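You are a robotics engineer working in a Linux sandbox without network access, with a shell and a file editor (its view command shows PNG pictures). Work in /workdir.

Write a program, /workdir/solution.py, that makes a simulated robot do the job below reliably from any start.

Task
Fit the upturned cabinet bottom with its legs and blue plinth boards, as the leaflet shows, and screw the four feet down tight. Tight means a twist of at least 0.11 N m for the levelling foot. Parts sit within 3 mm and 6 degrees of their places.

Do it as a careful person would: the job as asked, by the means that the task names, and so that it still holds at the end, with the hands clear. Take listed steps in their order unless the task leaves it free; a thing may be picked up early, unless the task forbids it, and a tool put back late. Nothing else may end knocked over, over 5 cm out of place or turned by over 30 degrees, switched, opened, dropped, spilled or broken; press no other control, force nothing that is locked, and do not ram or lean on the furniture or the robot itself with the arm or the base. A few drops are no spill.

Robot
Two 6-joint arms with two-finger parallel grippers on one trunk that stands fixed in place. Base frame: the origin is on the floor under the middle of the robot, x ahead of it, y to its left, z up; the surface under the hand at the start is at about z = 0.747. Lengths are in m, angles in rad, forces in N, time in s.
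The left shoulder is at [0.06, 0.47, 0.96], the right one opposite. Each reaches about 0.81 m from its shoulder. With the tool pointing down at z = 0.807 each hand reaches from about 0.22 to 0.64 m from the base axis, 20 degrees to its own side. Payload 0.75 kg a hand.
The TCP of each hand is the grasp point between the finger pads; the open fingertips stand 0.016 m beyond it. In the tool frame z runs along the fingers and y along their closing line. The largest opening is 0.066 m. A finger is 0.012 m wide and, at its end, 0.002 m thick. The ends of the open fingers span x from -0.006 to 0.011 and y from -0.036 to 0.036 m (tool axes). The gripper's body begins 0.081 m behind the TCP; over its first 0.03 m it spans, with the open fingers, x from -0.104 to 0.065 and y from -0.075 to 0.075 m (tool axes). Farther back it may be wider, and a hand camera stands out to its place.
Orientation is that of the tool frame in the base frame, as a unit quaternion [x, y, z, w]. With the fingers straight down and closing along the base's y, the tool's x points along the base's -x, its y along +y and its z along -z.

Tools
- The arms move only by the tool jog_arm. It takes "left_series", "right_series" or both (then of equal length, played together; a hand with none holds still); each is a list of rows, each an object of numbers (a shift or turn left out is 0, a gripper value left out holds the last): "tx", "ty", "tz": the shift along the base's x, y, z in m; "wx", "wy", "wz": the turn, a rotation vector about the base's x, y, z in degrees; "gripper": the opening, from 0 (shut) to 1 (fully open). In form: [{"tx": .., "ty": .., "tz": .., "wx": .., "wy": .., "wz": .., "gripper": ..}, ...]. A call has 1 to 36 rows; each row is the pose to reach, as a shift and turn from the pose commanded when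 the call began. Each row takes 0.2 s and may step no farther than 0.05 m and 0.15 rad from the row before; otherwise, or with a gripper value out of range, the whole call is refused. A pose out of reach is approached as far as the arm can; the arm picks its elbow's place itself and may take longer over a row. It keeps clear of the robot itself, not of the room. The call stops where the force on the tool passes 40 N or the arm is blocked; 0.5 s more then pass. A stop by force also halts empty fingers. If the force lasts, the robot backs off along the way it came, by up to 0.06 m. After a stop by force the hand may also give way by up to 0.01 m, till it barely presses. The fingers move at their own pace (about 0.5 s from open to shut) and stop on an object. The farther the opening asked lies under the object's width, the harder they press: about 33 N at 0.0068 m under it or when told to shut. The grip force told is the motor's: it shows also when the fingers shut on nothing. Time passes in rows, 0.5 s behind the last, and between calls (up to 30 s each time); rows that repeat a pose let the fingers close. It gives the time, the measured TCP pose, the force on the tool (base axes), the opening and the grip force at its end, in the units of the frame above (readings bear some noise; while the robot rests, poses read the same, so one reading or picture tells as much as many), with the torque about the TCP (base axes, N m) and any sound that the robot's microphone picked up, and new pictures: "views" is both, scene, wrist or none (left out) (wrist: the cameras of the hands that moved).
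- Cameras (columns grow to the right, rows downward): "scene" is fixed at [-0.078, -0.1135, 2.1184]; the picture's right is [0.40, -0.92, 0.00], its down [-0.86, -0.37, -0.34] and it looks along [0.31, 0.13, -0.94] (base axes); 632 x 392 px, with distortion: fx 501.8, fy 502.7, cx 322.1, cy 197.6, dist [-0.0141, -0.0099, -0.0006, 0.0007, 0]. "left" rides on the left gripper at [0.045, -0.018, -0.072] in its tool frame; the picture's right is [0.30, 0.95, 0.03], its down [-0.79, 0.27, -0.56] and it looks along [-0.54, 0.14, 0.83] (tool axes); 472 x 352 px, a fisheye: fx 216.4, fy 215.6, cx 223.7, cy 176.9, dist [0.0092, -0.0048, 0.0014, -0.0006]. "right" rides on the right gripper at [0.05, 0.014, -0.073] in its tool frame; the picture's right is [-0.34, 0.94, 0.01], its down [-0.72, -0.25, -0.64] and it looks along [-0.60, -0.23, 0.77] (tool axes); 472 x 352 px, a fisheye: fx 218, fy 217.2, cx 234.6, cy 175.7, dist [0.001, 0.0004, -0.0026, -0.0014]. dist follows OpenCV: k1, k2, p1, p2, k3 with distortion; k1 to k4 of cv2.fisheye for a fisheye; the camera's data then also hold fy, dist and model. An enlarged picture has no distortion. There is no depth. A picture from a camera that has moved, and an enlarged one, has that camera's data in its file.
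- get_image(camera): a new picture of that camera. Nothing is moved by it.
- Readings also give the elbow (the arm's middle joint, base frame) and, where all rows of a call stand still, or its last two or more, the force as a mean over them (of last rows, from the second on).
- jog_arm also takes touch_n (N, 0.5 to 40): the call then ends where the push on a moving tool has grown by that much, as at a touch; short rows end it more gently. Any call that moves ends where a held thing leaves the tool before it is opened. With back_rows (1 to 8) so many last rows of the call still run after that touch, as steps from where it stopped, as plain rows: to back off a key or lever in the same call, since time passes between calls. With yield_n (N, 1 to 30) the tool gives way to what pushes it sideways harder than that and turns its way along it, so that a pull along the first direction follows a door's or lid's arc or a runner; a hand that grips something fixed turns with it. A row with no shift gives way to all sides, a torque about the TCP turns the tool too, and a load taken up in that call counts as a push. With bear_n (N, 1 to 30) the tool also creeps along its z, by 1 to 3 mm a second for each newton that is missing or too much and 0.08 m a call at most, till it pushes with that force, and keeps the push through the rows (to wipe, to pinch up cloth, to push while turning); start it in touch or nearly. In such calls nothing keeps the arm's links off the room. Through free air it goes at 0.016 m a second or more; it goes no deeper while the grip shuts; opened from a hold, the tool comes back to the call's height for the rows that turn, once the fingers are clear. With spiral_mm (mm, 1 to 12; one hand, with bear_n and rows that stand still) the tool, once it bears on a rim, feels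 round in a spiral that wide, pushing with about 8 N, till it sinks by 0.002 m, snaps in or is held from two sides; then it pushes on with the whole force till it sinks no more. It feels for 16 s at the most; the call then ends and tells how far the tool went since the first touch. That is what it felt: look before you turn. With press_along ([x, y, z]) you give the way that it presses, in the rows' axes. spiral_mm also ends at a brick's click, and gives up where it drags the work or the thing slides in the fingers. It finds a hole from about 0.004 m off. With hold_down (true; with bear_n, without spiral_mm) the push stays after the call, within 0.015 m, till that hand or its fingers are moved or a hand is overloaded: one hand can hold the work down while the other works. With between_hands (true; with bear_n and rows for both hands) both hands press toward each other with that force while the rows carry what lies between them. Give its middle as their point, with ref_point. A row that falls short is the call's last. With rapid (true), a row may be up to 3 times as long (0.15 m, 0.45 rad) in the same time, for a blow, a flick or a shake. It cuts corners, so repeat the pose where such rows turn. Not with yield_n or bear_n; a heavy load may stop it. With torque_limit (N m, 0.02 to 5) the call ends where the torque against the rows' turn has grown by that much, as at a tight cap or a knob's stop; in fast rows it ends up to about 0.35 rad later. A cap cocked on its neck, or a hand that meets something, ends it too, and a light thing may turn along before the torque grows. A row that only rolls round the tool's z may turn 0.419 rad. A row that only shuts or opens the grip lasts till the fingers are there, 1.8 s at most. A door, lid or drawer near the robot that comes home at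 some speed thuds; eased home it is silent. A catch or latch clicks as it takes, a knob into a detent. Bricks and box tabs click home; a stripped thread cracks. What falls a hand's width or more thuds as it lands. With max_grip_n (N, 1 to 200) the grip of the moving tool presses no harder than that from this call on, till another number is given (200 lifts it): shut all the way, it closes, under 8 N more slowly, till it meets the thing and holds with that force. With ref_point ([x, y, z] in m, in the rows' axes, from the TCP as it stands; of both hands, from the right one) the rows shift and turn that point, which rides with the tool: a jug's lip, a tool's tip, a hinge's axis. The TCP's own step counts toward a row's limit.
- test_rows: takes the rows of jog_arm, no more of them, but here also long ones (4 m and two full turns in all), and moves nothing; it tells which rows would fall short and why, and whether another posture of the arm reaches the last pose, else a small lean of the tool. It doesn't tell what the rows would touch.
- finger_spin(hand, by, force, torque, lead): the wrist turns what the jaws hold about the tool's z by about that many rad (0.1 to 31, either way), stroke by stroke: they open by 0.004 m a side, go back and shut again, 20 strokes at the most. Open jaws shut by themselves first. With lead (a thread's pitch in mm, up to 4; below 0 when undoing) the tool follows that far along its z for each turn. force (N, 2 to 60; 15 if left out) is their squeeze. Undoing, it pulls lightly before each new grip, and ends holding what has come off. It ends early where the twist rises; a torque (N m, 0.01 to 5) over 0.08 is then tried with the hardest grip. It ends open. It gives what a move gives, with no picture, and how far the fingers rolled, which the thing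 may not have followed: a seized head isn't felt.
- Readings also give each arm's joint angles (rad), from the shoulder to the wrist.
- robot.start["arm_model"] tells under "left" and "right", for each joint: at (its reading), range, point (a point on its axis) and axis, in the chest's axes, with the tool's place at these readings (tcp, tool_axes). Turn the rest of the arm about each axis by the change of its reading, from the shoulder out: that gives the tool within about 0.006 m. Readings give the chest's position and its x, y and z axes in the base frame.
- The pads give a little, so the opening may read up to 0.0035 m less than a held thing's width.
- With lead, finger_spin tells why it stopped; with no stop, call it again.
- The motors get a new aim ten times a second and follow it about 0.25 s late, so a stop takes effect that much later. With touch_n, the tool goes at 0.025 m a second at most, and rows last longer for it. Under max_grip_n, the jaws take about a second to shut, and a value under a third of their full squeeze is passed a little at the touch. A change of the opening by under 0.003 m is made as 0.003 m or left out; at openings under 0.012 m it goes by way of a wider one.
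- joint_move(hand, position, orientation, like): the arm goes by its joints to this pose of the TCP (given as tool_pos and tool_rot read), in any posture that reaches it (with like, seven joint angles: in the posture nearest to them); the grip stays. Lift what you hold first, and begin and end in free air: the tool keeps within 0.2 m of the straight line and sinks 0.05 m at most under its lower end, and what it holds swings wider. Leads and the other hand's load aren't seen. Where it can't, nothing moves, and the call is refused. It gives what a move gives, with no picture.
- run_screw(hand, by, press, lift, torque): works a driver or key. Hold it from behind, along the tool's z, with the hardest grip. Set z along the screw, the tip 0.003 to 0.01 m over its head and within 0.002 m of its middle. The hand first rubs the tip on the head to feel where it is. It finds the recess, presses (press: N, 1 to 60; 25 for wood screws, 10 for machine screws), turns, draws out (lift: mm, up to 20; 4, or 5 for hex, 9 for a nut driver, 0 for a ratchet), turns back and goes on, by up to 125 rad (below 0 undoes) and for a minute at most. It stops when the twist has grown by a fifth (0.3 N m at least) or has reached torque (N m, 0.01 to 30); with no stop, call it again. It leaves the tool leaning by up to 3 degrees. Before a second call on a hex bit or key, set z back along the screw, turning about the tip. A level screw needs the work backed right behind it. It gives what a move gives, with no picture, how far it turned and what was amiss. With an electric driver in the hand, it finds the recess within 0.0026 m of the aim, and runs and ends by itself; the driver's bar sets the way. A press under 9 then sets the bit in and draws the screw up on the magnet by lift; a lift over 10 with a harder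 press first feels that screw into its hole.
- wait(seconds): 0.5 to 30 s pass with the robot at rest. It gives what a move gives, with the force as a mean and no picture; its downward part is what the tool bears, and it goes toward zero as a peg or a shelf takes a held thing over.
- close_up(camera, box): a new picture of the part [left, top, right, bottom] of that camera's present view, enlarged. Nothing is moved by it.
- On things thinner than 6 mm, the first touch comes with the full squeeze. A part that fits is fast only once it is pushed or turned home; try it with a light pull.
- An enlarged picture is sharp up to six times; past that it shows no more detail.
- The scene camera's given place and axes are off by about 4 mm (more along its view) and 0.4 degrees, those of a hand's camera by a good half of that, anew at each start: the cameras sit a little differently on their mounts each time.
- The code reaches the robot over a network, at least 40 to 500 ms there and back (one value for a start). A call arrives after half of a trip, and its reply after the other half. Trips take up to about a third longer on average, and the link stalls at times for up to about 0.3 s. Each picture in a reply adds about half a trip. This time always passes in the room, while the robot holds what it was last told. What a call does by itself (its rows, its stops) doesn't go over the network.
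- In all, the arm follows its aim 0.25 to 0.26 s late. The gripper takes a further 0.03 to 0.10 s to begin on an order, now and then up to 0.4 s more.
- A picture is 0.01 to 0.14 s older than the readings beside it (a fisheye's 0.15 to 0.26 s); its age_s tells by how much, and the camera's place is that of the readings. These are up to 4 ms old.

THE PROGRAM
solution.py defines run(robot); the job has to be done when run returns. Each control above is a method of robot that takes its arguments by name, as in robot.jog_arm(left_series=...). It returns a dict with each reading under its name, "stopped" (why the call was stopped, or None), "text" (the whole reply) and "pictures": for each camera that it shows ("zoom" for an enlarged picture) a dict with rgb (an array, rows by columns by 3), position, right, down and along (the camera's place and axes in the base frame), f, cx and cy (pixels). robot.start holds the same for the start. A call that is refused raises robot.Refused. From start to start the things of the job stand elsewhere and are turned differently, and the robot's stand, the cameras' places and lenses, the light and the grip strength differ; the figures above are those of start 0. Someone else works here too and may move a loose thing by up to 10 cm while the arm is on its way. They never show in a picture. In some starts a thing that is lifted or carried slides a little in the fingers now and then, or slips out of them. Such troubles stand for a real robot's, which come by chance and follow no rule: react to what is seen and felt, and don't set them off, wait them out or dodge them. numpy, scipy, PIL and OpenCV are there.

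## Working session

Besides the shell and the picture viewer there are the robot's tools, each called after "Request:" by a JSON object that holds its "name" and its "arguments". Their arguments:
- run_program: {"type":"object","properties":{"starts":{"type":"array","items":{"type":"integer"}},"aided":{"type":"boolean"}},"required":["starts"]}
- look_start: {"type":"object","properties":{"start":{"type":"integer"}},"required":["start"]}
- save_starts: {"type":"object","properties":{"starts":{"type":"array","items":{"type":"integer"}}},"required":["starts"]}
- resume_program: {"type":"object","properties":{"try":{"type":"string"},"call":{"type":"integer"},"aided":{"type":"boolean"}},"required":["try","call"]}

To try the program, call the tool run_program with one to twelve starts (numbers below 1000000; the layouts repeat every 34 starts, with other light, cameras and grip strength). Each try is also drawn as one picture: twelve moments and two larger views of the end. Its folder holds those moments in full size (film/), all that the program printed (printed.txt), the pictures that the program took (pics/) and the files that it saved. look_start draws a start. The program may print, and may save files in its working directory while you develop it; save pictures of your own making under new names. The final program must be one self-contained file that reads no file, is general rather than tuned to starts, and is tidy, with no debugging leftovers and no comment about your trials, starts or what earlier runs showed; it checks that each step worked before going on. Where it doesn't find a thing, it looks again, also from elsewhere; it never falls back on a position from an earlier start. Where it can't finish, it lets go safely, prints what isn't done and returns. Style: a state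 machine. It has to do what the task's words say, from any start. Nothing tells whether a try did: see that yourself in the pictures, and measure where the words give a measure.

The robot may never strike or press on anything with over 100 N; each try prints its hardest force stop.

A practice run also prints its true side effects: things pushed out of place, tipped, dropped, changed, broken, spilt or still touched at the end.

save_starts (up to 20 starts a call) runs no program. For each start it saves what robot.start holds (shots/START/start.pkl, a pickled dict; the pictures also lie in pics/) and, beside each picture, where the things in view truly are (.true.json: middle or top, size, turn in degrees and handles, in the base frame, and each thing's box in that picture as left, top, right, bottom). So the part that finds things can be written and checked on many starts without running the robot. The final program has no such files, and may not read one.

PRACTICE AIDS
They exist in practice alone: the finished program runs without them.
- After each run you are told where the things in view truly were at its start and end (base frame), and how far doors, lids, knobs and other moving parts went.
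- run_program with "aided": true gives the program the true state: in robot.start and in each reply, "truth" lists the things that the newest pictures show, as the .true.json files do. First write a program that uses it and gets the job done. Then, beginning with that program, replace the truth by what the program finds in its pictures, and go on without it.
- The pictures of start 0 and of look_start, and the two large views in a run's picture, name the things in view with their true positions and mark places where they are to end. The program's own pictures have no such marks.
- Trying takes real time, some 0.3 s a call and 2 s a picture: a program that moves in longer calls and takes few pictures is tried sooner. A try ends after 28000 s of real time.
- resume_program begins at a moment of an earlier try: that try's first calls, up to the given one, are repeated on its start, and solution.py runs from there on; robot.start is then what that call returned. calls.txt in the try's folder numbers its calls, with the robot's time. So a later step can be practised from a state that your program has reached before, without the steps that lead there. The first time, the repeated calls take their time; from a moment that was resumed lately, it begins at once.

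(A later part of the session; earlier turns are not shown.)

```bash
cd /workdir && cat src/c_vision.py src/g_find.py
```

```text
# ---------------------------------------------------------------- pictures and model fitting

class View:
    """A picture with its camera. T is the camera's pose; blind masks what is of no use."""

    def __init__(self, picture):
        self.rgb = picture['rgb']
        u, _, vt = np.linalg.svd(np.array([picture['right'], picture['down'], picture['along']], float).T)
        self.T = pose(u @ vt, picture['position'])
        self.focal = np.array([picture['f'], picture.get('fy', picture['f'])], float)
        self.centre = np.array([picture['cx'], picture['cy']], float)
        self.fisheye = picture.get('model') == 'fisheye'
        self.dist = picture.get('dist')
        self.size = np.array(self.rgb.shape[1::-1])
        self.tone = cv2.GaussianBlur(self.rgb.astype(np.float32), (0, 0), 0.7)
        self.blind = np.zeros(self.rgb.shape[:2], bool)
        self.riders = Solids()

    @property
    def eye(self):
        return self.T[:3, 3]

    @property
    def fingers(self):
        return self.riders.moved(self.T)

    def shade(self, riders):
        """Notes the solids that ride with the camera, and the rim of a fisheye's picture."""
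        self.riders = riders
        if self.fisheye:
            v, u = np.indices(self.blind.shape)
            self.blind = np.hypot(u - self.size[0] / 2, v - self.size[1] / 2) > 222

    def hidden_by(self, solids):
        """The mask of the pixels that these solids cover."""
        uv = np.stack(np.indices(self.size[::-1] // 4)[::-1], -1) * 4 + 1.5
        mask = solids.hide(self.eye, self.eye + self.rays(uv.reshape(-1, 2))).reshape(uv.shape[:2])
        return cv2.resize(mask.astype(np.float32), tuple(self.size)) > 0.25

    def _distort(self, xy):
        if self.dist is None:
            return xy
        r2 = (xy ** 2).sum(-1, keepdims=True)
        if self.fisheye:
            return xy * np.polyval(np.r_[self.dist[::-1], 1], r2)
        k1, k2, p1, p2, k3 = self.dist
        r2 = np.minimum(r2, 1.5)
        swapped = xy[..., ::-1]
        return (xy * np.polyval([k3, k2, k1, 1], r2) + 2 * xy * swapped * [p1, p2]
                + (r2 + 2 * xy ** 2) * [p2, p1])

    def project(self, points):
        p = (points - self.eye) @ self.T[:3, :3]
        if self.fisheye:
            r = norm(p[..., :2]) + 1e-12
            xy = p[..., :2] * (np.minimum(np.arctan2(r, p[..., 2]), 1.7) / r)[..., None]
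        else:
            xy = p[..., :2] / np.maximum(p[..., 2:], 1e-4)
        return self.centre + self.focal * self._distort(xy)

    def rays(self, uv):
        seen = (np.asarray(uv, float) - self.centre) / self.focal
        xy = seen
        for _ in range(6):
            xy = xy + seen - self._distort(xy)
        r = norm(xy)[..., None] + 1e-12
        d = (xy * np.sin(r) / r, np.cos(r)) if self.fisheye else (xy, np.ones_like(r))
        return unit(np.concatenate(d, -1)) @ self.T[:3, :3].T

    def on_level(self, uv, z):
        d = self.rays(uv)
        return self.eye + d * ((z - self.eye[2]) / np.minimum(d[..., 2], -1e-3))[..., None]

    def pixel_size(self, point):
        return norm(point - self.eye) / self.focal[0]

    def usable(self, uv, margin=2):
        inside = ((uv >= margin) & (uv <= self.size - 1 - margin)).all(-1)
        ij = np.clip(np.rint(uv), 0, self.size - 1).astype(int)
        return inside & ~self.blind[ij[..., 1], ij[..., 0]]

    def cells(self, uv):
        """Rows and columns in a map of the picture that has a border of one cell."""
        ij = (np.clip(np.rint(uv), -1, self.size) + 1).astype(int)
        return ij[..., 1], ij[..., 0]

    def sample(self, image, uv):
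        grid = uv.reshape(len(uv), -1, 2).astype(np.float32)
        found = cv2.remap(image, grid, None, cv2.INTER_LINEAR, borderMode=cv2.BORDER_REPLICATE)
        return found.reshape(uv.shape[:-1] + image.shape[2:])


def seen_edges(shape, T, eye, others=Solids()):
    """Indices of the edge points that face the eye and that nothing hides."""
    e = shape.edges
    sight = unit(at(inv(T), eye) - e[:, :3])
    a, b = (sight * e[:, 6:9]).sum(1), (sight * e[:, 9:12]).sum(1)
    across = abs((sight * e[:, 3:6]).sum(1)) < 0.97
    index = np.flatnonzero(across & np.where(e[:, 12] > 0, a * b < 0, np.maximum(a, b) > 0.05))
    lifted = apply(T, e[index, :3] + 0.3 * MM * (e[index, 6:9] + e[index, 9:12]))
    return index[~(shape.solids.moved(T) + others).hide(eye, lifted)]


def seen_faces(shape, T, eye, others=Solids()):
    f = shape.faces
    index = np.flatnonzero((unit(at(inv(T), eye) - f[:, :3]) * f[:, 3:6]).sum(1) > 0.2)
    lifted = apply(T, f[index, :3] + 0.3 * MM * f[index, 3:6])
    return index[~(shape.solids.moved(T) + others).hide(eye, lifted)]


def edge_lines(view, edges, T):
    """World points, pixels and unit tangents in the picture of edge rows."""
    points = apply(T, edges[..., :3])
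    uv = view.project(points)
    ahead = view.project(points + 1e-4 * edges[..., 3:6] @ np.swapaxes(T[..., :3, :3], -1, -2))
    return points, uv, unit(ahead - uv)


def nearest_edges(view, uv, tangent, reach):
    """How far along its normal each point has an edge of the picture, and how clear that is."""
    normal = tangent[:, ::-1] * [-1, 1]
    count = int(np.ceil(reach)) + 2
    steps = np.arange(-count, count + 1)
    grid = (uv[:, None, None] + normal[:, None, None] * steps[:, None, None]
            + tangent[:, None, None] * np.array([-3, -1.5, 0, 1.5, 3])[:, None])
    tones = view.sample(view.tone, grid)
    across = norm((tones[:, 2:] - tones[:, :-2]).mean(2))
    along = norm(tones[:, 1:-1, 3] - tones[:, 1:-1, 1]) * 2 / 3
    contrast = (np.maximum(across - along, 0) / (tones[:, 1:-1].mean((2, 3)) + 20))[:, 1:-1]
    clear = contrast ** 2 / (contrast ** 2 + 0.06 ** 2)
    left, mid, right = across[:, :-2], across[:, 1:-1], across[:, 2:]
    offset = steps[2:-2] + np.clip((right - left) / (2 * np.maximum(2 * mid - left - right, 1e-6)), -0.5, 0.5)
    clear = clear * (mid >= left) * (mid > right)
    best = (clear * (1 + contrast) * np.exp(-(offset / reach) ** 2)).argmax(1)[:, None]
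    return normal, np.take_along_axis(offset, best, 1)[:, 0], np.take_along_axis(clear, best, 1)[:, 0]


class Fit:
    """A fitted pose with the share of its edges that the pictures bear out."""

    def __init__(self, T, score=0.0, count=0, information=np.zeros((6, 6))):
        self.T, self.score, self.count, self.information = T, score, count, information

    def noise(self):
        return np.linalg.inv(self.information + 100 * np.eye(6)) / 2 + covariance(0.1 * MM, 3e-4)


def refine(shape, T, views, spread, others=Solids(), reaches=(6, 4, 3, 2, 1.5, 1.5), prior=None):
    """Gauss-Newton fit of a shape's edges; spread is the prior pose's covariance about its middle."""
    prior = T if prior is None else prior
    stiffness = np.linalg.inv(spread)
    middle = shape.middle
    score, count, H = 0.0, 0, stiffness
    for step, reach in enumerate(reaches):
        if step % 3 == 0:
            seen = [shape.edges[seen_edges(shape, T, v.eye, others + v.fingers)] for v in views]
        pivot = at(T, middle)
        rows = []
        for view, edges in zip(views, seen):
            points, uv, tangent = edge_lines(view, edges, T)
            ok = view.usable(uv)
            if ok.sum() < 3:
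                continue
            points, uv = points[ok], uv[ok]
            normal, offset, clear = nearest_edges(view, uv, tangent[ok], reach)
            slope = ((view.project(points[:, None] + 1e-5 * np.eye(3)) - uv[:, None]) * normal[:, None]).sum(2) / 1e-5
            rows.append(np.c_[slope, np.cross(points - pivot, slope), offset, clear])
        if not rows:
            return Fit(T)
        rows = np.vstack(rows)
        J, offset, clear = rows[:, :6], rows[:, 6], rows[:, 7]
        pull = stiffness @ gap(T, prior, pivot)
        delta = np.zeros(6)
        for width in (reach / 2, reach / 3, reach / 3):
            weight = clear / (1 + ((offset - J @ delta) / width) ** 2) ** 2 / (1 + width ** 2) / 4
            H = J.T @ (J * weight[:, None]) + stiffness
            delta = np.linalg.solve(H, J.T @ (weight * offset) + pull)
        T = nudge(T, delta, pivot)
        score, count = np.mean(clear * np.exp(-0.5 * (offset - J @ delta) ** 2)), len(rows)
    return Fit(T, score, count, H - stiffness)


def edge_maps(view, tolerance):
    """For eight directions: how clear an edge running that way is near each pixel."""
    cache = view.__dict__.setdefault('maps', {})
    if tolerance not in cache:
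        gx, gy = (cv2.Sobel(np.log(view.tone + 20), cv2.CV_32F, i, 1 - i, scale=0.25) for i in (1, 0))
        xx, xy, yy = (cv2.GaussianBlur((a * b).sum(2), (0, 0), 1.0) for a, b in ((gx, gx), (gx, gy), (gy, gy)))
        power = np.hypot(xx - yy, 2 * xy)
        direction = np.arctan2(2 * xy, xx - yy) / 2 + np.pi / 2
        clear = power / (power + 0.07 ** 2)
        kernel = cv2.getStructuringElement(cv2.MORPH_ELLIPSE, (2 * tolerance + 1,) * 2)
        maps = []
        for i in range(8):
            fit = (clear * np.exp(-(wrap(direction - i * np.pi / 8, np.pi) / 0.35) ** 2)).astype(np.float32)
            fit = cv2.GaussianBlur(cv2.dilate(fit, kernel), (0, 0), 0.3 + tolerance / 2)
            maps.append(np.where(view.blind, np.float32(0.25), fit))
        cache[tolerance] = np.pad(np.stack(maps, -1), ((1, 1), (1, 1), (0, 0)), constant_values=0.25)
    return cache[tolerance]


def edge_votes(view, edges, poses, tolerance):
    """For each pose: the response of the edge maps under each edge point, and its cell."""
    _, uv, tangent = edge_lines(view, edges, poses)
    cells = view.cells(uv)
    return edge_maps(view, tolerance)[cells + (np.rint(heading(tangent) * 8 / np.pi).astype(int) % 8,)], cells


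def thin(rows, count, exactly=False):
    return rows[np.linspace(0, len(rows) - 1, count if exactly else min(count, len(rows))).astype(int)]


def search(shape, T, views, spread, others=Solids(), tries=4000, keep=6):
    """The best fit of a shape among poses scattered round T."""
    rng = np.random.default_rng(0)
    root = np.linalg.cholesky(spread)
    pivot = at(T, shape.middle)
    seen = [thin(shape.edges[seen_edges(shape, T, v.eye, others + v.fingers)], 90) for v in views]
    used = [(v, e) for v, e in zip(views, seen) if len(e) > 3]
    if not used:
        return Fit(T)
    steps = rng.normal(size=(tries, 6))
    for tolerance, scatter in ((5, 0.25), (3, 0.1), (2, 0)):
        poses = nudge(T, steps @ root.T, pivot)
        votes = np.concatenate([sum(edge_votes(v, e, poses[i:i + 4000], tolerance)[0].sum(1) for v, e in used)
                                for i in range(0, len(poses), 4000)]) / sum(len(e) for _, e in used)
        order = np.argsort(0.004 * (steps ** 2).sum(1) - votes)
        if scatter:
            steps = np.repeat(steps[order[:60]], 25, 0)
            steps = steps + scatter * rng.normal(size=steps.shape)
    marks = thin(shape.edges[:, :3], 12)
    starts, shown = [T], []
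    for candidate in poses[order[:400]]:
        uv = views[0].project(apply(candidate, marks))
        if len(starts) <= keep and all(norm(uv - other).mean() > 3 for other in shown):
            starts.append(candidate)
            shown.append(uv)
    fits = [refine(shape, start, views, spread, others, prior=T) for start in starts]
    return max(fits, key=lambda f: f.score - 0.004 * norm(np.linalg.solve(root, gap(T, f.T, pivot))) ** 2)


# ---------------------------------------------------------------- finding the panel and the parts

def find_panel(view, shape, level):
    """The panel's pose: a pale rectangle with its holes, sought in the picture as seen from above."""
    pitch, k = 3 * MM, shape.solids.half[0, 0] / DIM['panel_x']
    x, y = np.meshgrid(np.arange(0.05, 0.9, pitch), np.arange(-0.5, 0.7, pitch), indexing='ij')
    ground = np.stack([x, y, np.full_like(x, level)], -1)
    uv = view.project(ground)
    valid = (view.usable(uv) & (view.sample(view.hidden_by(view.fingers).astype(np.float32), uv) == 0)).astype(np.float32)
    top = view.sample(view.tone, uv)
    pale = np.log(np.maximum(1.5 * top.min(-1) - 0.5 * top.max(-1), 0) + 30)
    cells = np.stack(np.meshgrid(*[np.arange(-62, 63) * pitch / k] * 2, indexing='ij'), -1)

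    def mean(image, region):
        region = region.astype(np.float32) / region.sum()
        share = cv2.filter2D(valid, -1, region, borderType=cv2.BORDER_CONSTANT)
        return cv2.filter2D(image * valid, -1, region, borderType=cv2.BORDER_CONSTANT) / np.maximum(share, 0.01), share

    yaws = np.arange(0, 180, 3) * DEG
    scores = []
    for yaw in yaws:
        outside = (abs(cells @ rot(yaw * Z)[:2, :2]) - [DIM['panel_x'], DIM['panel_y']]).max(-1)
        inner, shown = mean(pale, outside < -16)
        scatter = np.sqrt(np.maximum(mean(pale ** 2, outside < -16)[0] - inner ** 2, 0))
        border, share = mean(pale, (outside > 4) & (outside < 24))
        scores.append(np.where(np.minimum(share, shown) > 0.55, (inner - border) / (scatter + 0.1), -1))
    best, which = np.max(scores, 0), np.argmax(scores, 0)
    peaks = np.argwhere(best == cv2.dilate(best, np.ones((15, 15))))
    peaks = peaks[np.argsort(-best[tuple(peaks.T)])[:3]]
    spread = covariance([10 * MM, 10 * MM, 15 * MM], [0.05, 0.05, 0.04])
    fits = [search(shape, pose(rot(yaws[which[i, j]] * Z), ground[i, j]), [view], spread, tries=20000)
            for i, j in peaks if best[i, j] >= best.max() / 2]
    return max(fits, key=lambda fit: fit.score * min(1, fit.count / 200), default=Fit(pose()))


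# Brightness, blueness and greenness of each material, as logarithms against the kit board:
# on an upright face, on one that looks up, and their spread.
PAINTS = np.array([[(-0.95, 0.07, -0.050), (-0.45, 0.12, -0.070), (0.36, 0.10, 0.040)],
                   [(-0.20, 0.15, -0.060), (0.25, 0.21, -0.080), (0.25, 0.08, 0.035)],
                   [(-0.58, 0.43, -0.040), (-0.10, 0.52, -0.040), (0.28, 0.15, 0.045)],
                   [(-0.22, -0.16, -0.030), (0.55, -0.07, -0.060), (0.28, 0.10, 0.035)]])
WAYS = all_ways(200)


class Template:
    """What a part shows toward each direction: points on its edges, on its faces and just beside it."""

    def __init__(self, shape):
        self.middle = shape.middle
        self.materials = np.intersect1d(shape.faces[:, 6], range(4)).astype(int)
        solids, rng = shape.solids, np.random.default_rng(0)
        cloud = rng.uniform(shape.points.min(0), shape.points.max(0), (400, 3))
        self.core = cloud[solids.distance(cloud) < 0][:14]
        grown = Solids(solids.T, solids.half + 2.5 * MM, solids.is_round)
        edges, faces, beside = [], [], []
        for way in WAYS:
            eye = self.middle + 0.4 * way
            shown = shape.edges[seen_edges(shape, pose(), eye), :6]
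            runs = unit(np.cross(shown[:, 3:], way))
            edges.append(self.draw(shown, ((runs @ runs.T) ** 12).sum(1) ** -0.8, 96))
            shown = shape.faces[seen_faces(shape, pose(), eye)]
            faces.append(self.draw(shown, abs(shown[:, 3:6] @ way), 64))
            ring = (edges[-1][:, :3] + 6 * MM * unit(np.cross(rng.normal(size=(3, 96, 3)), way))).reshape(-1, 3)
            beside.append(thin(ring[~grown.hide(eye, 2 * ring - eye)], 24, True))
        self.edges, self.faces, self.beside = np.array(edges), np.array(faces), np.array(beside)

    @staticmethod
    def draw(rows, weights, count):
        return rows[np.searchsorted(np.cumsum(weights) / weights.sum(), (np.arange(count) + 0.5) / count)]


class Scout:
    """Seeks parts in views whose cameras are known, by their edges and colours."""

    CELL = 6 * MM
    WORTH = dict(long=2.2, short=1.2, leg=1.0, socket=0.9, foot=1.0)

    def __init__(self, kit, views, spot=None, radius=0.0):
        self.kit, self.views = kit, views
        self.low, self.high = np.array([-0.56, -0.26, -0.03]), np.array([0.56, 0.3, 0.11])
        if spot is not None:
            self.low[:2], self.high[:2] = at(inv(kit.P), spot)[:2] + [[-radius], [radius]]
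        self.rng = np.random.default_rng(len(views))
        self.free, self.paints = [], []
        for view in views:
            free = ~(view.blind | view.hidden_by(view.fingers))
            self.free.append(np.pad(free, 1))
            self.paints.append(np.pad(self.paint_maps(view, free), ((1, 1), (1, 1), (0, 2), (0, 0))))

    def paint_maps(self, view, free):
        """For each material, upright and looking up: the log odds that a pixel shows it."""
        uv = np.stack(np.indices(free.shape)[::-1], -1)
        x, y, _ = np.moveaxis(apply(inv(self.kit.P), view.on_level(uv, self.kit.point(0, 0, MAT_Z)[2])), -1, 0) / MM
        tone = np.log(view.tone + 5) @ np.array([[1 / 3, -1, -0.5], [1 / 3, 0, 1], [1 / 3, 1, -0.5]], np.float32)
        area = free & (abs(x) < 480) & (abs(y - 25) < 220)
        mat = tone[area & (abs(x) < 350) & (abs(y - 25) < 150) & ((abs(x) > 145) | (abs(y) > 100))]
        maps = np.zeros(free.shape + (4, 2), np.float32)
        if len(mat) > 500:
            tone = tone - np.median(mat[mat[:, 2] > np.median(mat[:, 2])], 0) + [0, 0, 0.015]
            for material, up in np.ndindex(4, 2):
                like = np.exp(-0.5 * norm((tone - PAINTS[material, up]) / PAINTS[material, 2]) ** 2)
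                maps[..., material, up] = np.log(0.1 + like / (like[area].mean() + 0.1 * like + 1e-3))
        return maps

    def explain(self, solids):
        """Takes the pixels that these solids cover out of the search."""
        for view, free in zip(self.views, self.free):
            free[1:-1, 1:-1] &= ~view.hidden_by(solids)

    def evidence(self, kind, poses, tolerance=1):
        """How well the views bear out a part at each pose; tolerance is in pixels."""
        template = self.kit.template(kind)
        total, seen = np.zeros((2, len(poses)))
        for view, free, paint in zip(self.views, self.free, self.paints):
            uv = view.project(at(poses, template.middle))
            index = np.flatnonzero((abs(uv - view.size / 2) < view.size / 2 + 20).all(1))
            T = poses[index]
            sight = at(inv(T), view.eye) - template.middle
            way, weight = (sight @ WAYS.T).argmax(1), np.minimum(0.4 / norm(sight), 1) ** 2
            edges, faces, beside = (rows[way, ::tolerance] for rows in (template.edges, template.faces, template.beside))
            votes, cells = edge_votes(view, edges, T, tolerance)
            lines = ((votes - 0.36 - 0.05 * tolerance) * free[cells]).mean(1)
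            seen[index] += weight * free[cells].mean(1)
            cells = view.cells(view.project(apply(T, faces[..., :3])))
            up = (faces[..., 3:6] * T[:, None, 2, :3]).sum(2) > 0.45
            colours = (paint[cells + (faces[..., 6].astype(int), up.astype(int))] * free[cells]).mean(1)
            cells = view.cells(view.project(apply(T, beside)))
            spill = (paint[cells][:, :, template.materials].max((2, 3), initial=0) * free[cells]).mean(1)
            total[index] += weight * np.maximum(5 * lines + 0.6 * colours - 0.8 * spill, -0.6)
        sunk = self.kit.depth_in_ground(apply(poses, self.kit.shapes[kind].corners)).max(1)
        return (2 * total / np.sqrt(seen + 0.5) - 0.6 * (poses[:, 2, 2] < 0.9999)
                - np.maximum(sunk - 3 * MM * tolerance, 0) / (5 * MM) - self.kit.letdowns_near(kind, poses))

    def seeds(self, kind, tilted, count):
        """Random poses of a part at rest, where the pictures show its colours."""
        kit, template, rng = self.kit, self.kit.template(kind), self.rng
        grid = np.stack(np.meshgrid(*map(np.arange, self.low, self.high, [self.CELL] * 3), indexing='ij'), -1)
        points = apply(kit.P, grid.reshape(-1, 3))
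        votes = -9.0 * kit.leaflet.hide(kit.point(0, 0, 400), points)
        for view, free, paint in zip(self.views, self.free, self.paints):
            odds = cv2.GaussianBlur(paint[:, :, template.materials].max((2, 3), initial=-1.5) * free, (0, 0), 2)
            votes += odds[view.cells(view.project(points))]
        votes = np.clip(votes, -3, 2.5).reshape(grid.shape[:3])
        weights = np.exp(np.minimum(votes[:, :, 2:12].max(2), 2.5)).ravel()
        n = 12 * count
        centres = grid[:, :, 0].reshape(-1, 3)[rng.choice(len(weights), n, p=weights / weights.sum())]
        axes = np.eye(3)[rng.integers(1 + (kind == 'socket'), size=n)]
        R = rot(rng.uniform(-np.pi, np.pi, (n, 1)) * Z) @ rot(tilted * rng.uniform(-np.pi, np.pi, (n, 1)) * axes)
        centres[:, 2] = rng.uniform(TABLE_Z, 0, n) * MM - (R[:, 2] @ (kit.shapes[kind].corners - template.middle).T).min(1)
        poses = pose(R, centres - R @ template.middle)
        cells = np.clip(np.rint((apply(poses, template.core) - self.low) / self.CELL).astype(int), 0, np.array(votes.shape) - 1)
        scores = votes[tuple(cells.T)].mean(0)
        _, place = np.unique(np.rint(centres[:, :2] / 0.015) @ [1000, 1], return_inverse=True)
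        order = np.lexsort((-scores, place))
        rank = np.arange(n) - np.searchsorted(place[order], place[order])
        return kit.P @ poses[order[np.argsort(rank / (0.002 * count) - scores[order])[:count]]]

    def distinct(self, kind, poses, scores, count, each):
        """The best poses, of which only so many may lie at one place."""
        order = np.argsort(-scores)[:10 * count + 3000]
        centres = at(poses[order], self.kit.shapes[kind].middle)
        chosen = []
        while len(order) and len(chosen) < count:
            near = norm(centres - centres[0]) < 0.02
            chosen += list(order[near][:each])
            order, centres = order[~near], centres[~near]
        return poses[chosen]

    def climb(self, kind, poses, rounds):
        """Improves poses by random steps; those that stand upright stay so."""
        shape = self.kit.shapes[kind]
        swing = min(0.3, 0.012 / norm(shape.corners - shape.middle).max())
        scatter = np.array([1.5 * MM / swing, 5 * MM, 4 * MM, 0.3, swing, swing])
        for tolerance, size, count, each in rounds:
            poses = self.distinct(kind, poses, self.evidence(kind, poses, tolerance), count, each)
            steps = self.rng.normal(size=(24, len(poses), 6)) * scatter * size * (self.rng.random((24, len(poses), 6)) < 0.6)
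            steps[:2] = 0
            steps[1, :, 5] = np.pi / 2
            steps[:, poses[:, 2, 2] > 0.9999, 3:5] = 0
            poses = (poses @ nudge(pose(), steps.reshape(-1, 6), shape.middle).reshape(24, -1, 4, 4)).reshape(-1, 4, 4)
        return self.distinct(kind, poses, self.evidence(kind, poses), 12, 1)

    def candidates(self, kind, tilted):
        in_slots = [shift(height * MM * Z) @ self.kit.homes(slot)[0] for slot in self.kit.slots
                    if slot.kind == kind and not slot.done for height in np.arange(0, slot.depth, 3)]
        return self.climb(kind, np.r_[self.seeds(kind, tilted, 30000 if tilted else 15000), in_slots],
                          ((3, 1, 200, 10), (2, 0.6, 100, 6), (2, 0.5, 60, 4), (1, 0.3, 40, 3), (1, 0.2, 24, 2)))

    def polish(self, kind, T):
        """The best pose of a part that lies about here, upright or not."""
        middle = self.kit.shapes[kind].middle
        steps = self.rng.normal(size=(3000, 6)) * [5 * MM, 5 * MM, 8 * MM, 0.5, 0.5, 0.5]
        steps[1500:, 3:] = np.outer(self.rng.uniform(-np.pi, np.pi, 1500), T[:3, 0])
        rounds = ((2, 0.8, 20, 20), (1, 0.5, 12, 12)) + ((1, 0.3, 6, 6), (1, 0.15, 4, 4)) * 2
        best = np.array([self.climb(kind, poses, rounds)[0] for poses in (T[None], nudge(T, steps, at(T, middle)))])
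        return best[self.evidence(kind, best).argmax()]

    def find(self, wanted):
        """Up to the wanted number of parts of each kind: the clear ones first, then those that lie askew."""
        wanted, found = dict(wanted), []
        for tilts, least in (((0,), 3.5), ((0, 1), 2.2)):
            pool = {kind: np.concatenate([self.candidates(kind, t) for t in tilts]) for kind in wanted if wanted[kind]}
            while any(wanted.values()):
                scores = {kind: self.evidence(kind, pool[kind]) for kind in wanted if wanted[kind]}
                scores = {kind: s for kind, s in scores.items() if s.max() > least}
                if not scores:
                    break
                kind = max(scores, key=lambda kind: self.WORTH[kind] * scores[kind].max())
                T = self.polish(kind, pool[kind][scores[kind].argmax()])
                found.append(Part(kind, T, self.evidence(kind, T[None])[0]))
                self.explain(self.kit.shapes[kind].solids.moved(T))
                wanted[kind] -= 1
        return found
```

```bash
cd /workdir && cat src/d_kin.py; cat off.py sm.py devlog.py; cat tmp/r3.py; cat tmp/ed.py
```

```text
# ---------------------------------------------------------------- the arms' kinematics

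class Chain:
    """One arm. Its angles are heading, shoulder lift, elbow bend, forearm roll, wrist bend and spin."""

    SOFTNESS = np.array([3.2, 3.2, 2.4, 14, 9.5, 14]) * 1e-3

    def __init__(self, model, chest):
        points = np.array(model['point']) + chest
        self.shoulder = points[1]
        self.upper = norm(points[3] - points[1])
        self.fore = norm(points[5] - points[3])
        self.hand = norm(np.array(model['tcp']) + chest - points[5])
        self.reach = self.upper + self.fore - 6 * MM
        self.low = np.array([-2.6, -0.6, 0.0, -1.9, 0.3, -2.95])
        self.high = np.array([2.6, 2.6, 2.6, 1.9, 2.1, 2.95])

    def wrist(self, T):
        return T[..., :3, 3] - self.hand * T[..., :3, 2]

    def angles(self, T, spare=1e-6):
        """Inverse kinematics with the elbow up; a pose out of reach gets the arm all but stretched."""
        w = self.wrist(T) - self.shoulder
        a, b = self.upper, self.fore
        d = np.clip(norm(w), 0.05, a + b - spare)
        head = heading(w)
        bend = np.arccos((d * d - a * a - b * b) / (2 * a * b))
        lift = np.arctan2(w[..., 2], norm(w[..., :2])) + np.arctan2(b * np.sin(bend), a + b * np.cos(bend))
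        forearm = rot(head[..., None] * Z) @ rot((bend - lift)[..., None] * Y)
        M = np.swapaxes(forearm, -1, -2) @ T[..., :3, :3]
        pitch = np.arccos(np.clip(M[..., 0, 2], -1, 1))
        roll = np.arctan2(M[..., 1, 2], -M[..., 2, 2])
        spin = np.arctan2(M[..., 0, 1], -M[..., 0, 0])
        return np.stack([head, lift, bend, roll, pitch, spin], -1)

    def links(self, q):
        """The frames at the six joints, their axes, and the tool's pose."""
        q = np.asarray(q, float)
        frames, axes = [], []
        T = shift(self.shoulder)
        for i, (length, axis) in enumerate(((0, Z), (0, -Y), (self.upper, Y), (self.fore, X), (0, Y), (0, X))):
            T = T @ shift(length * X) @ turn(q[..., i, None] * axis)
            frames.append(T)
            axes.append(T[..., :3, :3] @ axis)
        return np.stack(frames, -3), np.stack(axes, -2), T @ shift(self.hand * X) @ turn(np.pi / 2 * Y)

    def tool(self, q):
        return self.links(q)[2]

    def sag(self, q):
        """How far the arm's own weight pulls each joint from its command."""
        frames, axes, T = self.links(q)
        joints = frames[..., :3, 3]
        masses = ((0.8, 1, (joints[..., 1, :] + joints[..., 2, :]) / 2),
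                  (0.6, 2, (joints[..., 2, :] + joints[..., 3, :]) / 2),
                  (0.9, 5, at(T, (-0.01, 0, -0.11))))
        torque = sum(mass * (np.arange(6) <= last) * (np.cross(p[..., None, :] - joints, -9.8 * Z) * axes).sum(-1)
                     for mass, last, p in masses)
        return torque * self.SOFTNESS

    def levers(self, T, point):
        """How a point of the tool moves with each joint."""
        frames, axes, T = self.links(self.angles(T))
        return np.cross(axes, at(T, point) - frames[:, :3, 3])

    def slack(self, T):
        """How far, in metres of reach, a pose lies inside what the arm can do."""
        q = self.angles(T)
        limits = 0.2 * np.minimum(q - self.low, self.high - q)[..., [0, 1, 3, 4, 5]].min(-1)
        wrist = self.wrist(T)
        distance, off_trunk = norm(wrist - self.shoulder), norm(wrist * [1, 0.5, 0]) - 0.17
        return np.min([self.reach - distance, distance - 0.2, off_trunk, limits], 0)


SLIDE = covariance([15 * MM, 15 * MM, MM], [0.004, 0.004, 0.05])


class Calibration:
    """Kalman filter for what lies between an arm's readings and the world that the cameras see.

    The state holds the joints' offsets, the pose of the stand, that of the camera on its
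    bracket, and a remainder that only lasts while the arm stays where it is."""

    LASTING = np.r_[0.025, 0.015, 0.015, 0.045, 0.045, 0.04, [7 * MM] * 3, [0.007] * 3, [3 * MM] * 3, [0.004] * 3]
    PASSING = np.array([1.5, 1.5, 2.0, 4.0, 4.0, 5.0]) * 1e-3
    PIVOT = np.array([0.45, 0.1, 0.78])

    def __init__(self, chain, mount):
        self.chain, self.mount, self.prior = chain, mount, np.r_[self.LASTING, self.PASSING]
        self.reset()

    def remount(self, mount):
        self.mount, self.prior[12:15] = mount, 0.4 * MM
        self.reset()

    def reset(self):
        self.state = np.zeros(24)
        self.spread = np.diag(self.prior ** 2)

    def tool(self, reading, state=None):
        x = self.state if state is None else state
        q = self.chain.angles(reading)
        T = self.chain.tool(q + x[..., :6] + x[..., 18:]) @ inv(self.chain.tool(q)) @ reading
        return nudge(T, x[..., 6:12], self.PIVOT)

    def bracket(self, state=None):
        return nudge(self.mount, (self.state if state is None else state)[..., 12:18])

    def camera(self, reading, state=None):
        return self.tool(reading, state) @ self.bracket(state)

    def reading_for(self, T, rounds=4):
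        reading = T
        for _ in range(rounds):
            reading = reading @ inv(self.tool(reading)) @ T
        return reading

    def moved(self, joint_change):
        keep = np.r_[np.ones(18), np.full(6, np.exp(-norm(joint_change) / 0.5 - 0.02))]
        self.state = self.state * keep
        self.spread = self.spread * np.outer(keep, keep)
        self.spread[18:, 18:] += np.diag(self.PASSING ** 2 * (1 - keep[18:] ** 2))

    def loosen(self):
        """Allows for the kit having slid on the table."""
        self.spread[6:12, 6:12] += SLIDE

    def slope(self, reading, pivot):
        cameras = self.camera(reading, self.state + 1e-5 * np.eye(24))
        return gap(self.camera(reading), cameras, pivot).T / 1e-5

    def doubt(self, reading, pivot):
        """The covariance of where the camera sees a thing at the pivot."""
        H = self.slope(reading, pivot)
        return H @ self.spread @ H.T

    def update(self, reading, camera, noise, pivot):
        """Takes in a measured pose of the camera; gives the surprise in standard deviations."""
        start = self.state
        for _ in range(3):
            H = self.slope(reading, pivot)
            expected = H @ self.spread @ H.T + noise
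            gain = self.spread @ H.T @ np.linalg.inv(expected)
            surprise = gap(self.camera(reading), camera, pivot) + H @ (self.state - start)
            self.state = start + gain @ surprise
        self.spread = (np.eye(24) - gain @ H) @ self.spread
        self.spread = (self.spread + self.spread.T) / 2
        return np.linalg.solve(np.linalg.cholesky(expected), surprise)
import sys,os; sys.path.insert(0,'/workdir'); os.chdir('/workdir/tmp')
from dev import *
def openrun(run,ck):
    R,j,name=pickle.load(open('/workdir/runs/%s/ck%d.pkl'%(run,ck),'rb')); return j
_logs={}
def log(run):
    if run not in _logs: _logs[run]={n:(name,k,r) for n,name,k,r in pickle.load(open('/workdir/runs/%s/log.pkl'%run,'rb'))}
    return _logs[run]
def views_at(j,run,n):
    L=log(run); ns=[n]
    while L[ns[0]-1][0]!='jog_arm': ns.insert(0,ns[0]-1)
    a=j.arm=j.arms[L[n][1]['camera']]; a._absorb(L[ns[0]-1][2])
    vs=[a._view(list(L[i][2]['pictures'].values())[0]) for i in ns]
    return vs
import re,glob
def cks(run): return sorted(int(re.findall(r'ck(\d+)',f)[0]) for f in glob.glob('/workdir/runs/%s/ck*.pkl'%run))
def at_call(run,n):
    j=openrun(run,max(c for c in cks(run) if c<=n)); return j,views_at(j,run,n)
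import sys,glob,re
C=dict(APPROACH='a',GRASP='g',CARRY='c',ENTER='E',BACK_OUT='B',SEAT='S',SCREW='w',SET_DOWN='D',VERIFY='V',INSPECT='I',SURVEY='Y',STOW='T',SLIPPED='!',REVIEW='R',PLUMB='P',SHOVE='H',TIP='X')
for p in sys.argv[1:]:
  for d in sorted(glob.glob('/workdir/runs/%s*'%p)):
    out=[];cur=None
    for l in open(d+'/trace.txt'):
        w=l.split()
        if w[0]=='APPROACH':
            m=re.match(r'APPROACH #(\d+) t=\d+ real=\d+ (.*) (left|right) cost \S+ final (\w+) lean (\d+)/(\d+)',l)
            name=''.join(x[0] for x in m[2].split()[:-1])+m[2].split()[-1][0].upper()
            if name!=cur: cur=name; out.append(' %s#%s:'%(name,m[1]))
            out.append('l' if m[3]=='left' else 'r')
        elif w[0] in C: out.append(C[w[0]])
        elif 'force on the tool' in l: out.append('F')
        elif 'reach' in l: out.append('^')
        elif '!!' in l and 'torque' not in l: out.append('?')
    s=''.join(out)
    s=re.sub(r'((l|r)gw)\1+',lambda m:'(%sw%d)'%(m[2],len(m[0])//3),s).replace('gcESV','.')
    print(d.split('/')[-1],s)
import pickle,glob,sys,types,os,time
def build():
    src=''.join(open(f).read() for f in sorted(glob.glob('/workdir/src/[a-z]_*.py')))
    open('asm_src.py','w').write(src)
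    m=types.ModuleType('asm'); sys.modules['asm']=m
    exec(compile(src,os.path.abspath('asm_src.py'),'exec'),m.__dict__); return m
class Logged:
    """robot wrapper: counts calls, keeps replies, survives pickling"""
    real=None
    def __init__(s,robot): Logged.real=robot; s.start=robot.start; s.Refused=robot.Refused; s.n=0; s.log=[]; s.truth=robot.start.get('truth')
    def __getstate__(s): return {'n':s.n}
    def __setstate__(s,d): s.__dict__.update(d); s.log=[]; s.start=Logged.real.start if Logged.real else None; s.Refused=Logged.real.Refused if Logged.real else Exception; s.truth=None
    def __getattr__(s,name):
        if name.startswith('__'): raise AttributeError(name)
        def f(**k):
            r=getattr(Logged.real,name)(**k); s.n+=1
            s.log.append((s.n,name,k,r)); s.truth=r.get('truth',s.truth)
            return r
        return f
    def save(s): pickle.dump(s.log,open('log.pkl','wb'))
def checkpoint(obj,n): pickle.dump(obj,open(f'ck{n}.pkl','wb'))
import sys; sys.path.insert(0,'/workdir')
from off import *
run=sys.argv[1]; L=log(run); lo,hi=int(sys.argv[2]),int(sys.argv[3])
for n in range(lo,hi):
    if n+1 in L and L[n][0]=='get_image' and L[n+1][0]=='close_up':
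        j,vs=at_call(run,n+1); kit=j.kit; a=j.arm; work=kit.work()
        oth=kit.loose_solids(j.part if a.held is not None else None)+(j.shape.solids.moved(a.carried) if a.held is not None else Solids())
        f=search(kit.shapes['panel'],kit.P,vs,covariance(1*MM,0.005),oth+work.solids.moved(kit.P),tries=2000); P=f.T
        line='%d panel %.2f %d %s'%(n,f.score,f.count,f1((gap(kit.P,P)*U)[[0,1,2,5]]))
        for s in kit.slots:
            if s.done and s.kind in ('foot','long'):
                H=P@inv(kit.P)@kit.homes(s)[0]; sp=covariance([2*MM,2*MM,0.5*MM],[0.02,0.02,0.2 if s.kind=='foot' else 0.01])
                g=search(kit.shapes[s.kind],H,vs,sp,oth+kit.work(s).solids.moved(P),tries=2000,keep=3)
                pts=[(0,0,0)] if s.kind=='foot' else [(0.07*np.cos(s.yaw),0,0.066),(-0.07*np.cos(s.yaw),0,0.066)]
                if g.count>40: line+=' | %s %.2f %s'%(''.join(w[0] for w in s.name.split()),g.score,' '.join(f1((P[:3,:3].T@(at(g.T,p)-at(H,p)))[:2]*1e3) for p in pts))
        print(line,flush=True)
def sub(f,a,b,n=1):
    f='/workdir/'+f; s=open(f).read(); assert s.count(a)>=1,(f,a); open(f,'w').write(s.replace(a,b) if n==0 else s.replace(a,b,n))
def between(f,a,b,new):
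    f='/workdir/'+f; s=open(f).read(); i=s.index(a); k=s.index(b,i+1) if b else len(s); open(f,'w').write(s[:i]+new+s[k:])
```

```bash
cd /workdir && ls runs | tail -30; ls runs/028_start7 | grep -v '^s[0-9]' | head -30; ls runs/028_start4/film; python sm.py 028; cat dv.py | head -60; cat sh.py lg.py; df -h . | tail -1
```

```text
018_start13
018_start14
018_start21
018_start22
018_start24
018_start29
018_start31
018_start49
018_start51
018_start54
018_start64
019_start0
019_start21
019_start25
019_start54
020_start0
021_start0
022_start0
023_start0
024_start0
025_start0
026_start0
027_start3
027_start4
027_start5
027_start7
028_start3
028_start4
028_start5
028_start7
asm_src.py
calls.txt
ck1002.pkl
ck1011.pkl
ck1020.pkl
ck1029.pkl
ck1038.pkl
ck1051.pkl
ck1064.pkl
ck1072.pkl
ck1080.pkl
ck1088.pkl
ck1096.pkl
ck110.pkl
ck1105.pkl
ck1114.pkl
ck1123.pkl
ck1132.pkl
ck1145.pkl
ck1156.pkl
ck1164.pkl
ck1172.pkl
ck1180.pkl
ck1189.pkl
ck1200.pkl
ck1208.pkl
ck1217.pkl
ck122.pkl
ck1226.pkl
ck1240.pkl
00_0s.png
01_63s.png
02_165s.png
03_263s.png
04_413s.png
05_644s.png
06_882s.png
07_1157s.png
08_1451s.png
09_1788s.png
10_2198s.png
11_2580s.png
028_start3 Y flS#22:lgcEBESV frS#64:l. nlS#99:l. nrS#128:l. flL#162:l. frL#197:l. nlL#232:rgcDl. nrL#295:rIr. flB#338:l. nlB#373:l. lsB#408:rgcDl. rsB#473:rgcDl. flF#536:lgcEBEw(lw5)V frF#644:rgcEBEBEBEFBEBEBEFw(lw14)V nlF#922:rgcDlIlgcEw(lw5)VlgwV nrF#1068:rgcEBEBEw(lw11)V
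028_start4 Y flS#21:ll. frS#53:r. nlS#88:l. nrS#121:r. flL#157:l. frL#195:r. nlL#237:rgcDl. nrL#289:r. flB#325:l.Y nlB#373:l. lsB#407:rgcDl. rsB#466:r.rgSV flF#525:rgcDlIrgcDlgcEBEw(lw4)V frF#662:rgcEwrg(rw2)lgw(rw3)(lw2)rgw(lw3)V nlF#860:rgcDlgcEw(lw4)V nrF#958:rgcEBEBEw(rw4)rg(rw4)V
028_start5 Y flS#22:lgcEBESV frS#66:l. nlS#102:ll. nrS#133:l. flL#164:l. frL#198:l. nlL#231:rgcDl. nrL#292:r. flB#335:l. nlB#372:l. lsB#407:rgcDl. rsB#468:r. flF#509:lgcEw(lw5)V frF#603:rgcDlgcEwlgwlg(lw9)V nlF#778:rgcDlIrgcDlgcEw(lw5)VY nrF#940:lgcEBEw(lw5)V
028_start7 Y flS#21:l. frS#51:l. nlS#82:l. nrS#110:r. flL#146:l. frL#181:l. nlL#215:l. nrL#247:r. flB#286:l.YY nlB#352:l. lsB#385:rgcDl. rsB#449:r.lgSV flF#503:lgcEw(lw4)V frF#579:lgcEw(lw4)V nlF#655:lgcEBEBEBEBEBEBEBEBETcDlIlgcEBEBEBEBEBEBEBEBETcDlgcEBEBEBEBEBEBEBEBETcDlgcEBEBEBEBEBEBEBEBETcDlgcEBEBEBEBEBEBEBEBETcDlgcEBEBEBEBEBEBEBEBETcDlIlIlIlIrg
import glob,pickle,os,sys,time
sys.path.insert(0,"/workdir")
_src=''.join(open(f).read() for f in sorted(glob.glob('/workdir/src/[a-z]_*.py')))
open('/workdir/tmp/_all.py','w').write(_src)
exec(compile(_src,'/workdir/tmp/_all.py','exec'))
from PIL import Image
np.set_printoptions(precision=2,suppress=True,linewidth=200)
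def load(p): return pickle.load(open(p,'rb'))
def lift(rgb,g=.6): return (255*(rgb/255.)**g).astype(np.uint8)
def overlay(view,items,z=2,others=Solids(),g=.6,crop=None):
    im=cv2.resize(lift(view.rgb,g),None,fx=z,fy=z,interpolation=cv2.INTER_CUBIC)
    for it in items:
        sh,T=it[:2]; col=it[2] if len(it)>2 else (255,0,0)
        e=sh.edges[seen_edges(sh,T,view.eye,others+view.fingers)]
        uv=view.project(apply(T,e[:,:3]))
        for u,v in uv[view.usable(uv)]:
            cv2.circle(im,(int((u+.5)*z*4-2),int((v+.5)*z*4-2)),4,col,-1,cv2.LINE_AA,2)
    if crop is not None:
        u,v=view.project(crop[0]); r=crop[1]
        im=cv2.getRectSubPix(im,(2*r,2*r),(float((u+.5)*z),float((v+.5)*z)))
    return im
def sheet(ims,cols,path='/workdir/tmp/m.png',scale=1):
    w=max(i.shape[1] for i in ims);h=max(i.shape[0] for i in ims)
    W=Image.new('RGB',(w*cols,h*((len(ims)+cols-1)//cols)))
    for i,im in enumerate(ims): W.paste(Image.fromarray(im),((i%cols)*w,(i//cols)*h))
    if scale!=1: W=W.resize((int(W.width*scale),int(W.height*scale)),Image.LANCZOS)
    W.save(path)
KIND={'leg socket':'socket','square leg':'leg','levelling foot':'foot','long plinth board':'long','short plinth board':'short'}
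import sys,glob
from PIL import Image,ImageDraw
d=glob.glob('/workdir/runs/'+sys.argv[1]+'*')[0]; cols=int(sys.argv[2]); size=int(sys.argv[3])
fs=[f for p in sys.argv[4:] for f in sorted(glob.glob(d+'/'+p+'*'))if f[-3:] in('jpg','png')]
W=Image.new('RGB',(size*cols,size*((len(fs)+cols-1)//cols)))
for i,f in enumerate(fs):
    im=Image.open(f).convert('RGB'); s=size/max(im.size); im=im.resize((int(im.width*s),int(im.height*s)),Image.LANCZOS); ImageDraw.Draw(im).text((3,3),f.split('/')[-1],fill=(255,255,0)); W.paste(im,(i%cols*size,i//cols*size))
W.save('/workdir/tmp/m.png')
import sys,pickle,glob,numpy as np
np.set_printoptions(precision=1,suppress=True,linewidth=220)
d=glob.glob('/workdir/runs/'+sys.argv[1]+'*')[0]; L=pickle.load(open(d+'/log.pkl','rb'))
a,b=int(sys.argv[2]),int(sys.argv[3]); h='right'
for n,name,k,r in L:
    if 'left_series' in k or k.get('hand')=='left': h='left'
    if 'right_series' in k or k.get('hand')=='right': h='right'
    if not a<=n<=b: continue
    if h+'_tool_pos' not in r: print(n,name,k); continue
    rows=k.get(h+'_series',[{}]); l=rows[-1]
    ex=[t for t in r['text'].split('\n') if not t.startswith(('left_','right_','chest','truth','clock')) and 'joints allow' not in t]
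    print(n,h[0],len(rows),np.array([l.get(c,0)*(1e3 if c[0]=='t' else 1) for c in('tx','ty','tz','wx','wy','wz')]),{x:y for x,y in k.items() if x not in(h+'_series','press_along')} or '','pos',np.array(r[h+'_tool_pos'])*1e3,'F',np.array(r[h+'_force']),'M',r[h+'_torque'],'w %.1f %.0fN'%(r[h+'_gripper_width']*1e3,r[h+'_finger_force']),' | '.join(ex)[:230])
/dev/vda        252G   15G   68G  18% /
```

View /workdir/start0/pics/000_scene.png

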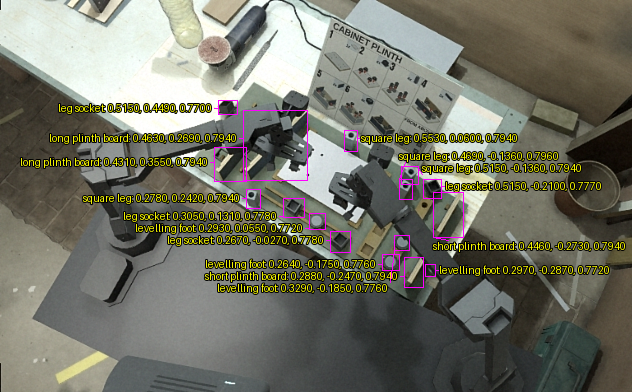

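```bash
cd /workdir && ls runs/028_start4 | grep -v -E '^(s[0-9]|ck)'; cat runs/028_start4/printed.txt; ls runs/028_start4/*.png; sed -n '/APPROACH #579/,/APPROACH #655/p' runs/028_start7/trace.txt | cut -c1-190
```

```text
asm_src.py
calls.txt
film
film.png
log.pkl
pics
printed.txt
solution.py
trace.txt
All parts are fitted and the feet are tight.
16 done {'gauge': 1, 'seek_panel': 1, 'survey': 2, 'choose': 56, 'approach': 54, 'grasp': 52, 'carry': 21, 'enter': 19, 'seat': 13, 'release': 50, 'verify': 17, 'set_down': 5, 'inspect': 1, 'back_out': 3, 'screw': 32, 'finish': 1} real 2832
runs/028_start4/film.png
APPROACH #579 t=1150 real=1364 far right foot left cost 2.6 final True lean 23/23 at [391.4 -100.2 772.6]
     see foot 0.88 124 [0.5 -0.1 -3.6 -0.2 0.1 -10.8] #582
     see foot 0.85 124 [-0.2 0.3 2.5 -0.1 0.2 -10.8] #584
     see foot 0.85 124 [-0.0 -0.1 -0.3 -0.1 0.2 -10.8] #586
GRASP #586 t=1170 real=1376 
    grip 0.0 -> 37.4 F [-3.6 6.3 4.5] [2.7 0.4 1.2 -0.2 -0.3 0.6]
CARRY #588 t=1173 real=1380 
     see foot 0.78 106 [-1.4 -1.3 0.7 0.1 -0.1 -11.8] #593
     see work 0.54 1071 [-1.0 0.3 -0.5 0.0 0.1 -0.3] #593
ENTER #593 t=1185 real=1395 
    hover 21.3 [-0.0 1.1 20.1 0.1 0.1 -0.1] F [-1.7 0.3 1.7] #594
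     see foot 0.76 107 [0.0 -0.0 0.0 0.1 -0.1 -11.9] #596
     see work 0.56 1081 [-0.2 0.0 0.7 -0.0 0.1 0.1] #596
    opening [-0.0 0.0 0.0 0.0 0.0 0.0]
    hover 17.8 [0.2 0.4 18.7 -0.1 -0.1 -0.2] F [2.0 -1.0 2.2] #597
    press 4 to 6.3 [0.2 -1.3 7.8 -0.1 0.1 -0.0] F [-0.2 0.2 7.2] load 4.8 #602
SCREW #602 t=1195 real=1413 
    wind 2 rows, turned before 0 left [0.9 0.0 0.4 -0.0 -0.0 0.2] F [-10.7 7.2 2.3] M [-0.05 -0.07  0.11] w37.4 h 8.0
RELEASE #603 t=1197 real=1417 
    grip 48.6 -> 48.6 F [-4.2 3.2 -1.6] 
CHOOSE #606 t=1201 real=1422 
APPROACH #606 t=1201 real=1422 far right foot left cost 0.0 final True lean 0/0 at [458.2 98.9 844.9]
     see foot 0.78 182 [-1.0 1.6 -0.6 -0.1 0.1 -11.8] #608
     see foot 0.75 180 [-0.1 -0.2 0.4 -0.2 0.1 13.8] #610
GRASP #610 t=1209 real=1428 
    grip 0.0 -> 38.5 F [-1.9 1.5 2.7] [0.5 1.8 -0.3 0.1 -0.1 -0.1]
SCREW #612 t=1213 real=1432 
    wind 41 rows, turned before 16 left [0.0 0.2 0.0 0.1 0.5 0.5] F [0.6 -1.0 1.7] M [ 0.02 -0.17  0.09] w38.5 h 5.1
RELEASE #614 t=1223 real=1460 
    grip 48.6 -> 48.6 F [-1.9 1.5 -0.6] 
CHOOSE #617 t=1227 real=1466 
APPROACH #617 t=1227 real=1466 far right foot left cost 0.0 final True lean 0/1 at [456.6 100.7 842.4]
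     see foot 0.76 182 [0.6 -0.5 -0.4 -0.4 -0.2 -9.5] #620
     see foot 0.76 182 [-0.0 0.1 0.2 0.1 -0.0 16.0] #623
GRASP #623 t=1245 real=1477 
    grip 0.0 -> 38.2 F [3.0 -2.7 4.7] [0.8 0.1 0.4 -0.0 -0.1 -0.3]
SCREW #625 t=1248 real=1479 
    wind 41 rows, turned before 343 left [0.0 -0.6 0.1 -0.3 0.1 0.2] F [8.8 -8.1 3.1] M [0.12 0.03 0.07] w38.2 h 2.8
RELEASE #627 t=1258 real=1500 
    grip 48.6 -> 48.2 F [4.0 -3.7 -0.7] 
CHOOSE #630 t=1261 real=1505 
APPROACH #630 t=1261 real=1505 far right foot left cost 0.0 final True lean 0/0 at [457.4 99.6 839.6]
     see foot 0.75 181 [-0.0 -0.1 -0.2 -0.1 0.0 -8.8] #633
     see foot 0.74 182 [-0.3 0.0 0.3 -0.1 -0.2 -8.9] #635
GRASP #635 t=1278 real=1514 
    grip 0.0 -> 38.2 F [-1.9 0.8 2.4] [-0.6 1.6 -1.4 0.3 0.1 -0.1]
SCREW #637 t=1281 real=1517 
     !! #639 stopped in row 17 (left hand): the torque grew by the amount asked; the commanded pose is now the measured one
    wind 67 rows, turned before 671 left [1.7 -3.3 0.6 -0.1 0.2 63.3] F [-0.7 0.6 1.6] M [-0.07 -0.13  0.12] w38.2 h 0.6
RELEASE #639 t=1295 real=1552 
    grip 48.6 -> 49.0 F [-2.2 2.3 -1.4] 
CHOOSE #642 t=1298 real=1559 
APPROACH #642 t=1298 real=1560 far right foot left cost 0.0 final True lean 0/0 at [458.3 99.8 837.5]
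     see foot 0.72 182 [-0.7 -0.6 -0.5 -0.2 0.1 -4.5] #645
     see foot 0.75 182 [-0.3 0.5 0.6 0.1 -0.0 -4.6] #647
GRASP #647 t=1313 real=1568 
    grip 0.0 -> 37.4 F [-0.5 0.5 6.2] [0.8 0.1 -0.0 0.1 -0.0 0.2]
SCREW #649 t=1316 real=1574 
     !! #650 stopped in row 3 (left hand): the torque grew by the amount asked; the commanded pose is now the measured one
    wind 83 rows, turned before 940 left [0.9 0.5 2.8 0.0 -0.0 -33.0] F [-0.9 0.8 2.7] M [-0.15 -0.17  0.13] w37.4 h 0.8
RELEASE #650 t=1318 real=1579 
    grip 48.6 -> 48.6 F [2.3 -2.4 -2.0] 
VERIFY #653 t=1322 real=1584 
     see work 0.52 1948 [0.0 0.8 1.1 0.0 -0.0 -0.1] #655
     see foot 0.71 364 [0.1 -0.5 -0.1 0.2 -0.1 1.2] #655
    misfit [0.5 -0.2 0.8 0.2 -0.2 -0.0] True
CHOOSE #655 t=1322 real=1586 
APPROACH #655 t=1322 real=1587 near left foot left cost 4.3 final True lean 30/30 at [452.2 -89.9 770.9]
```

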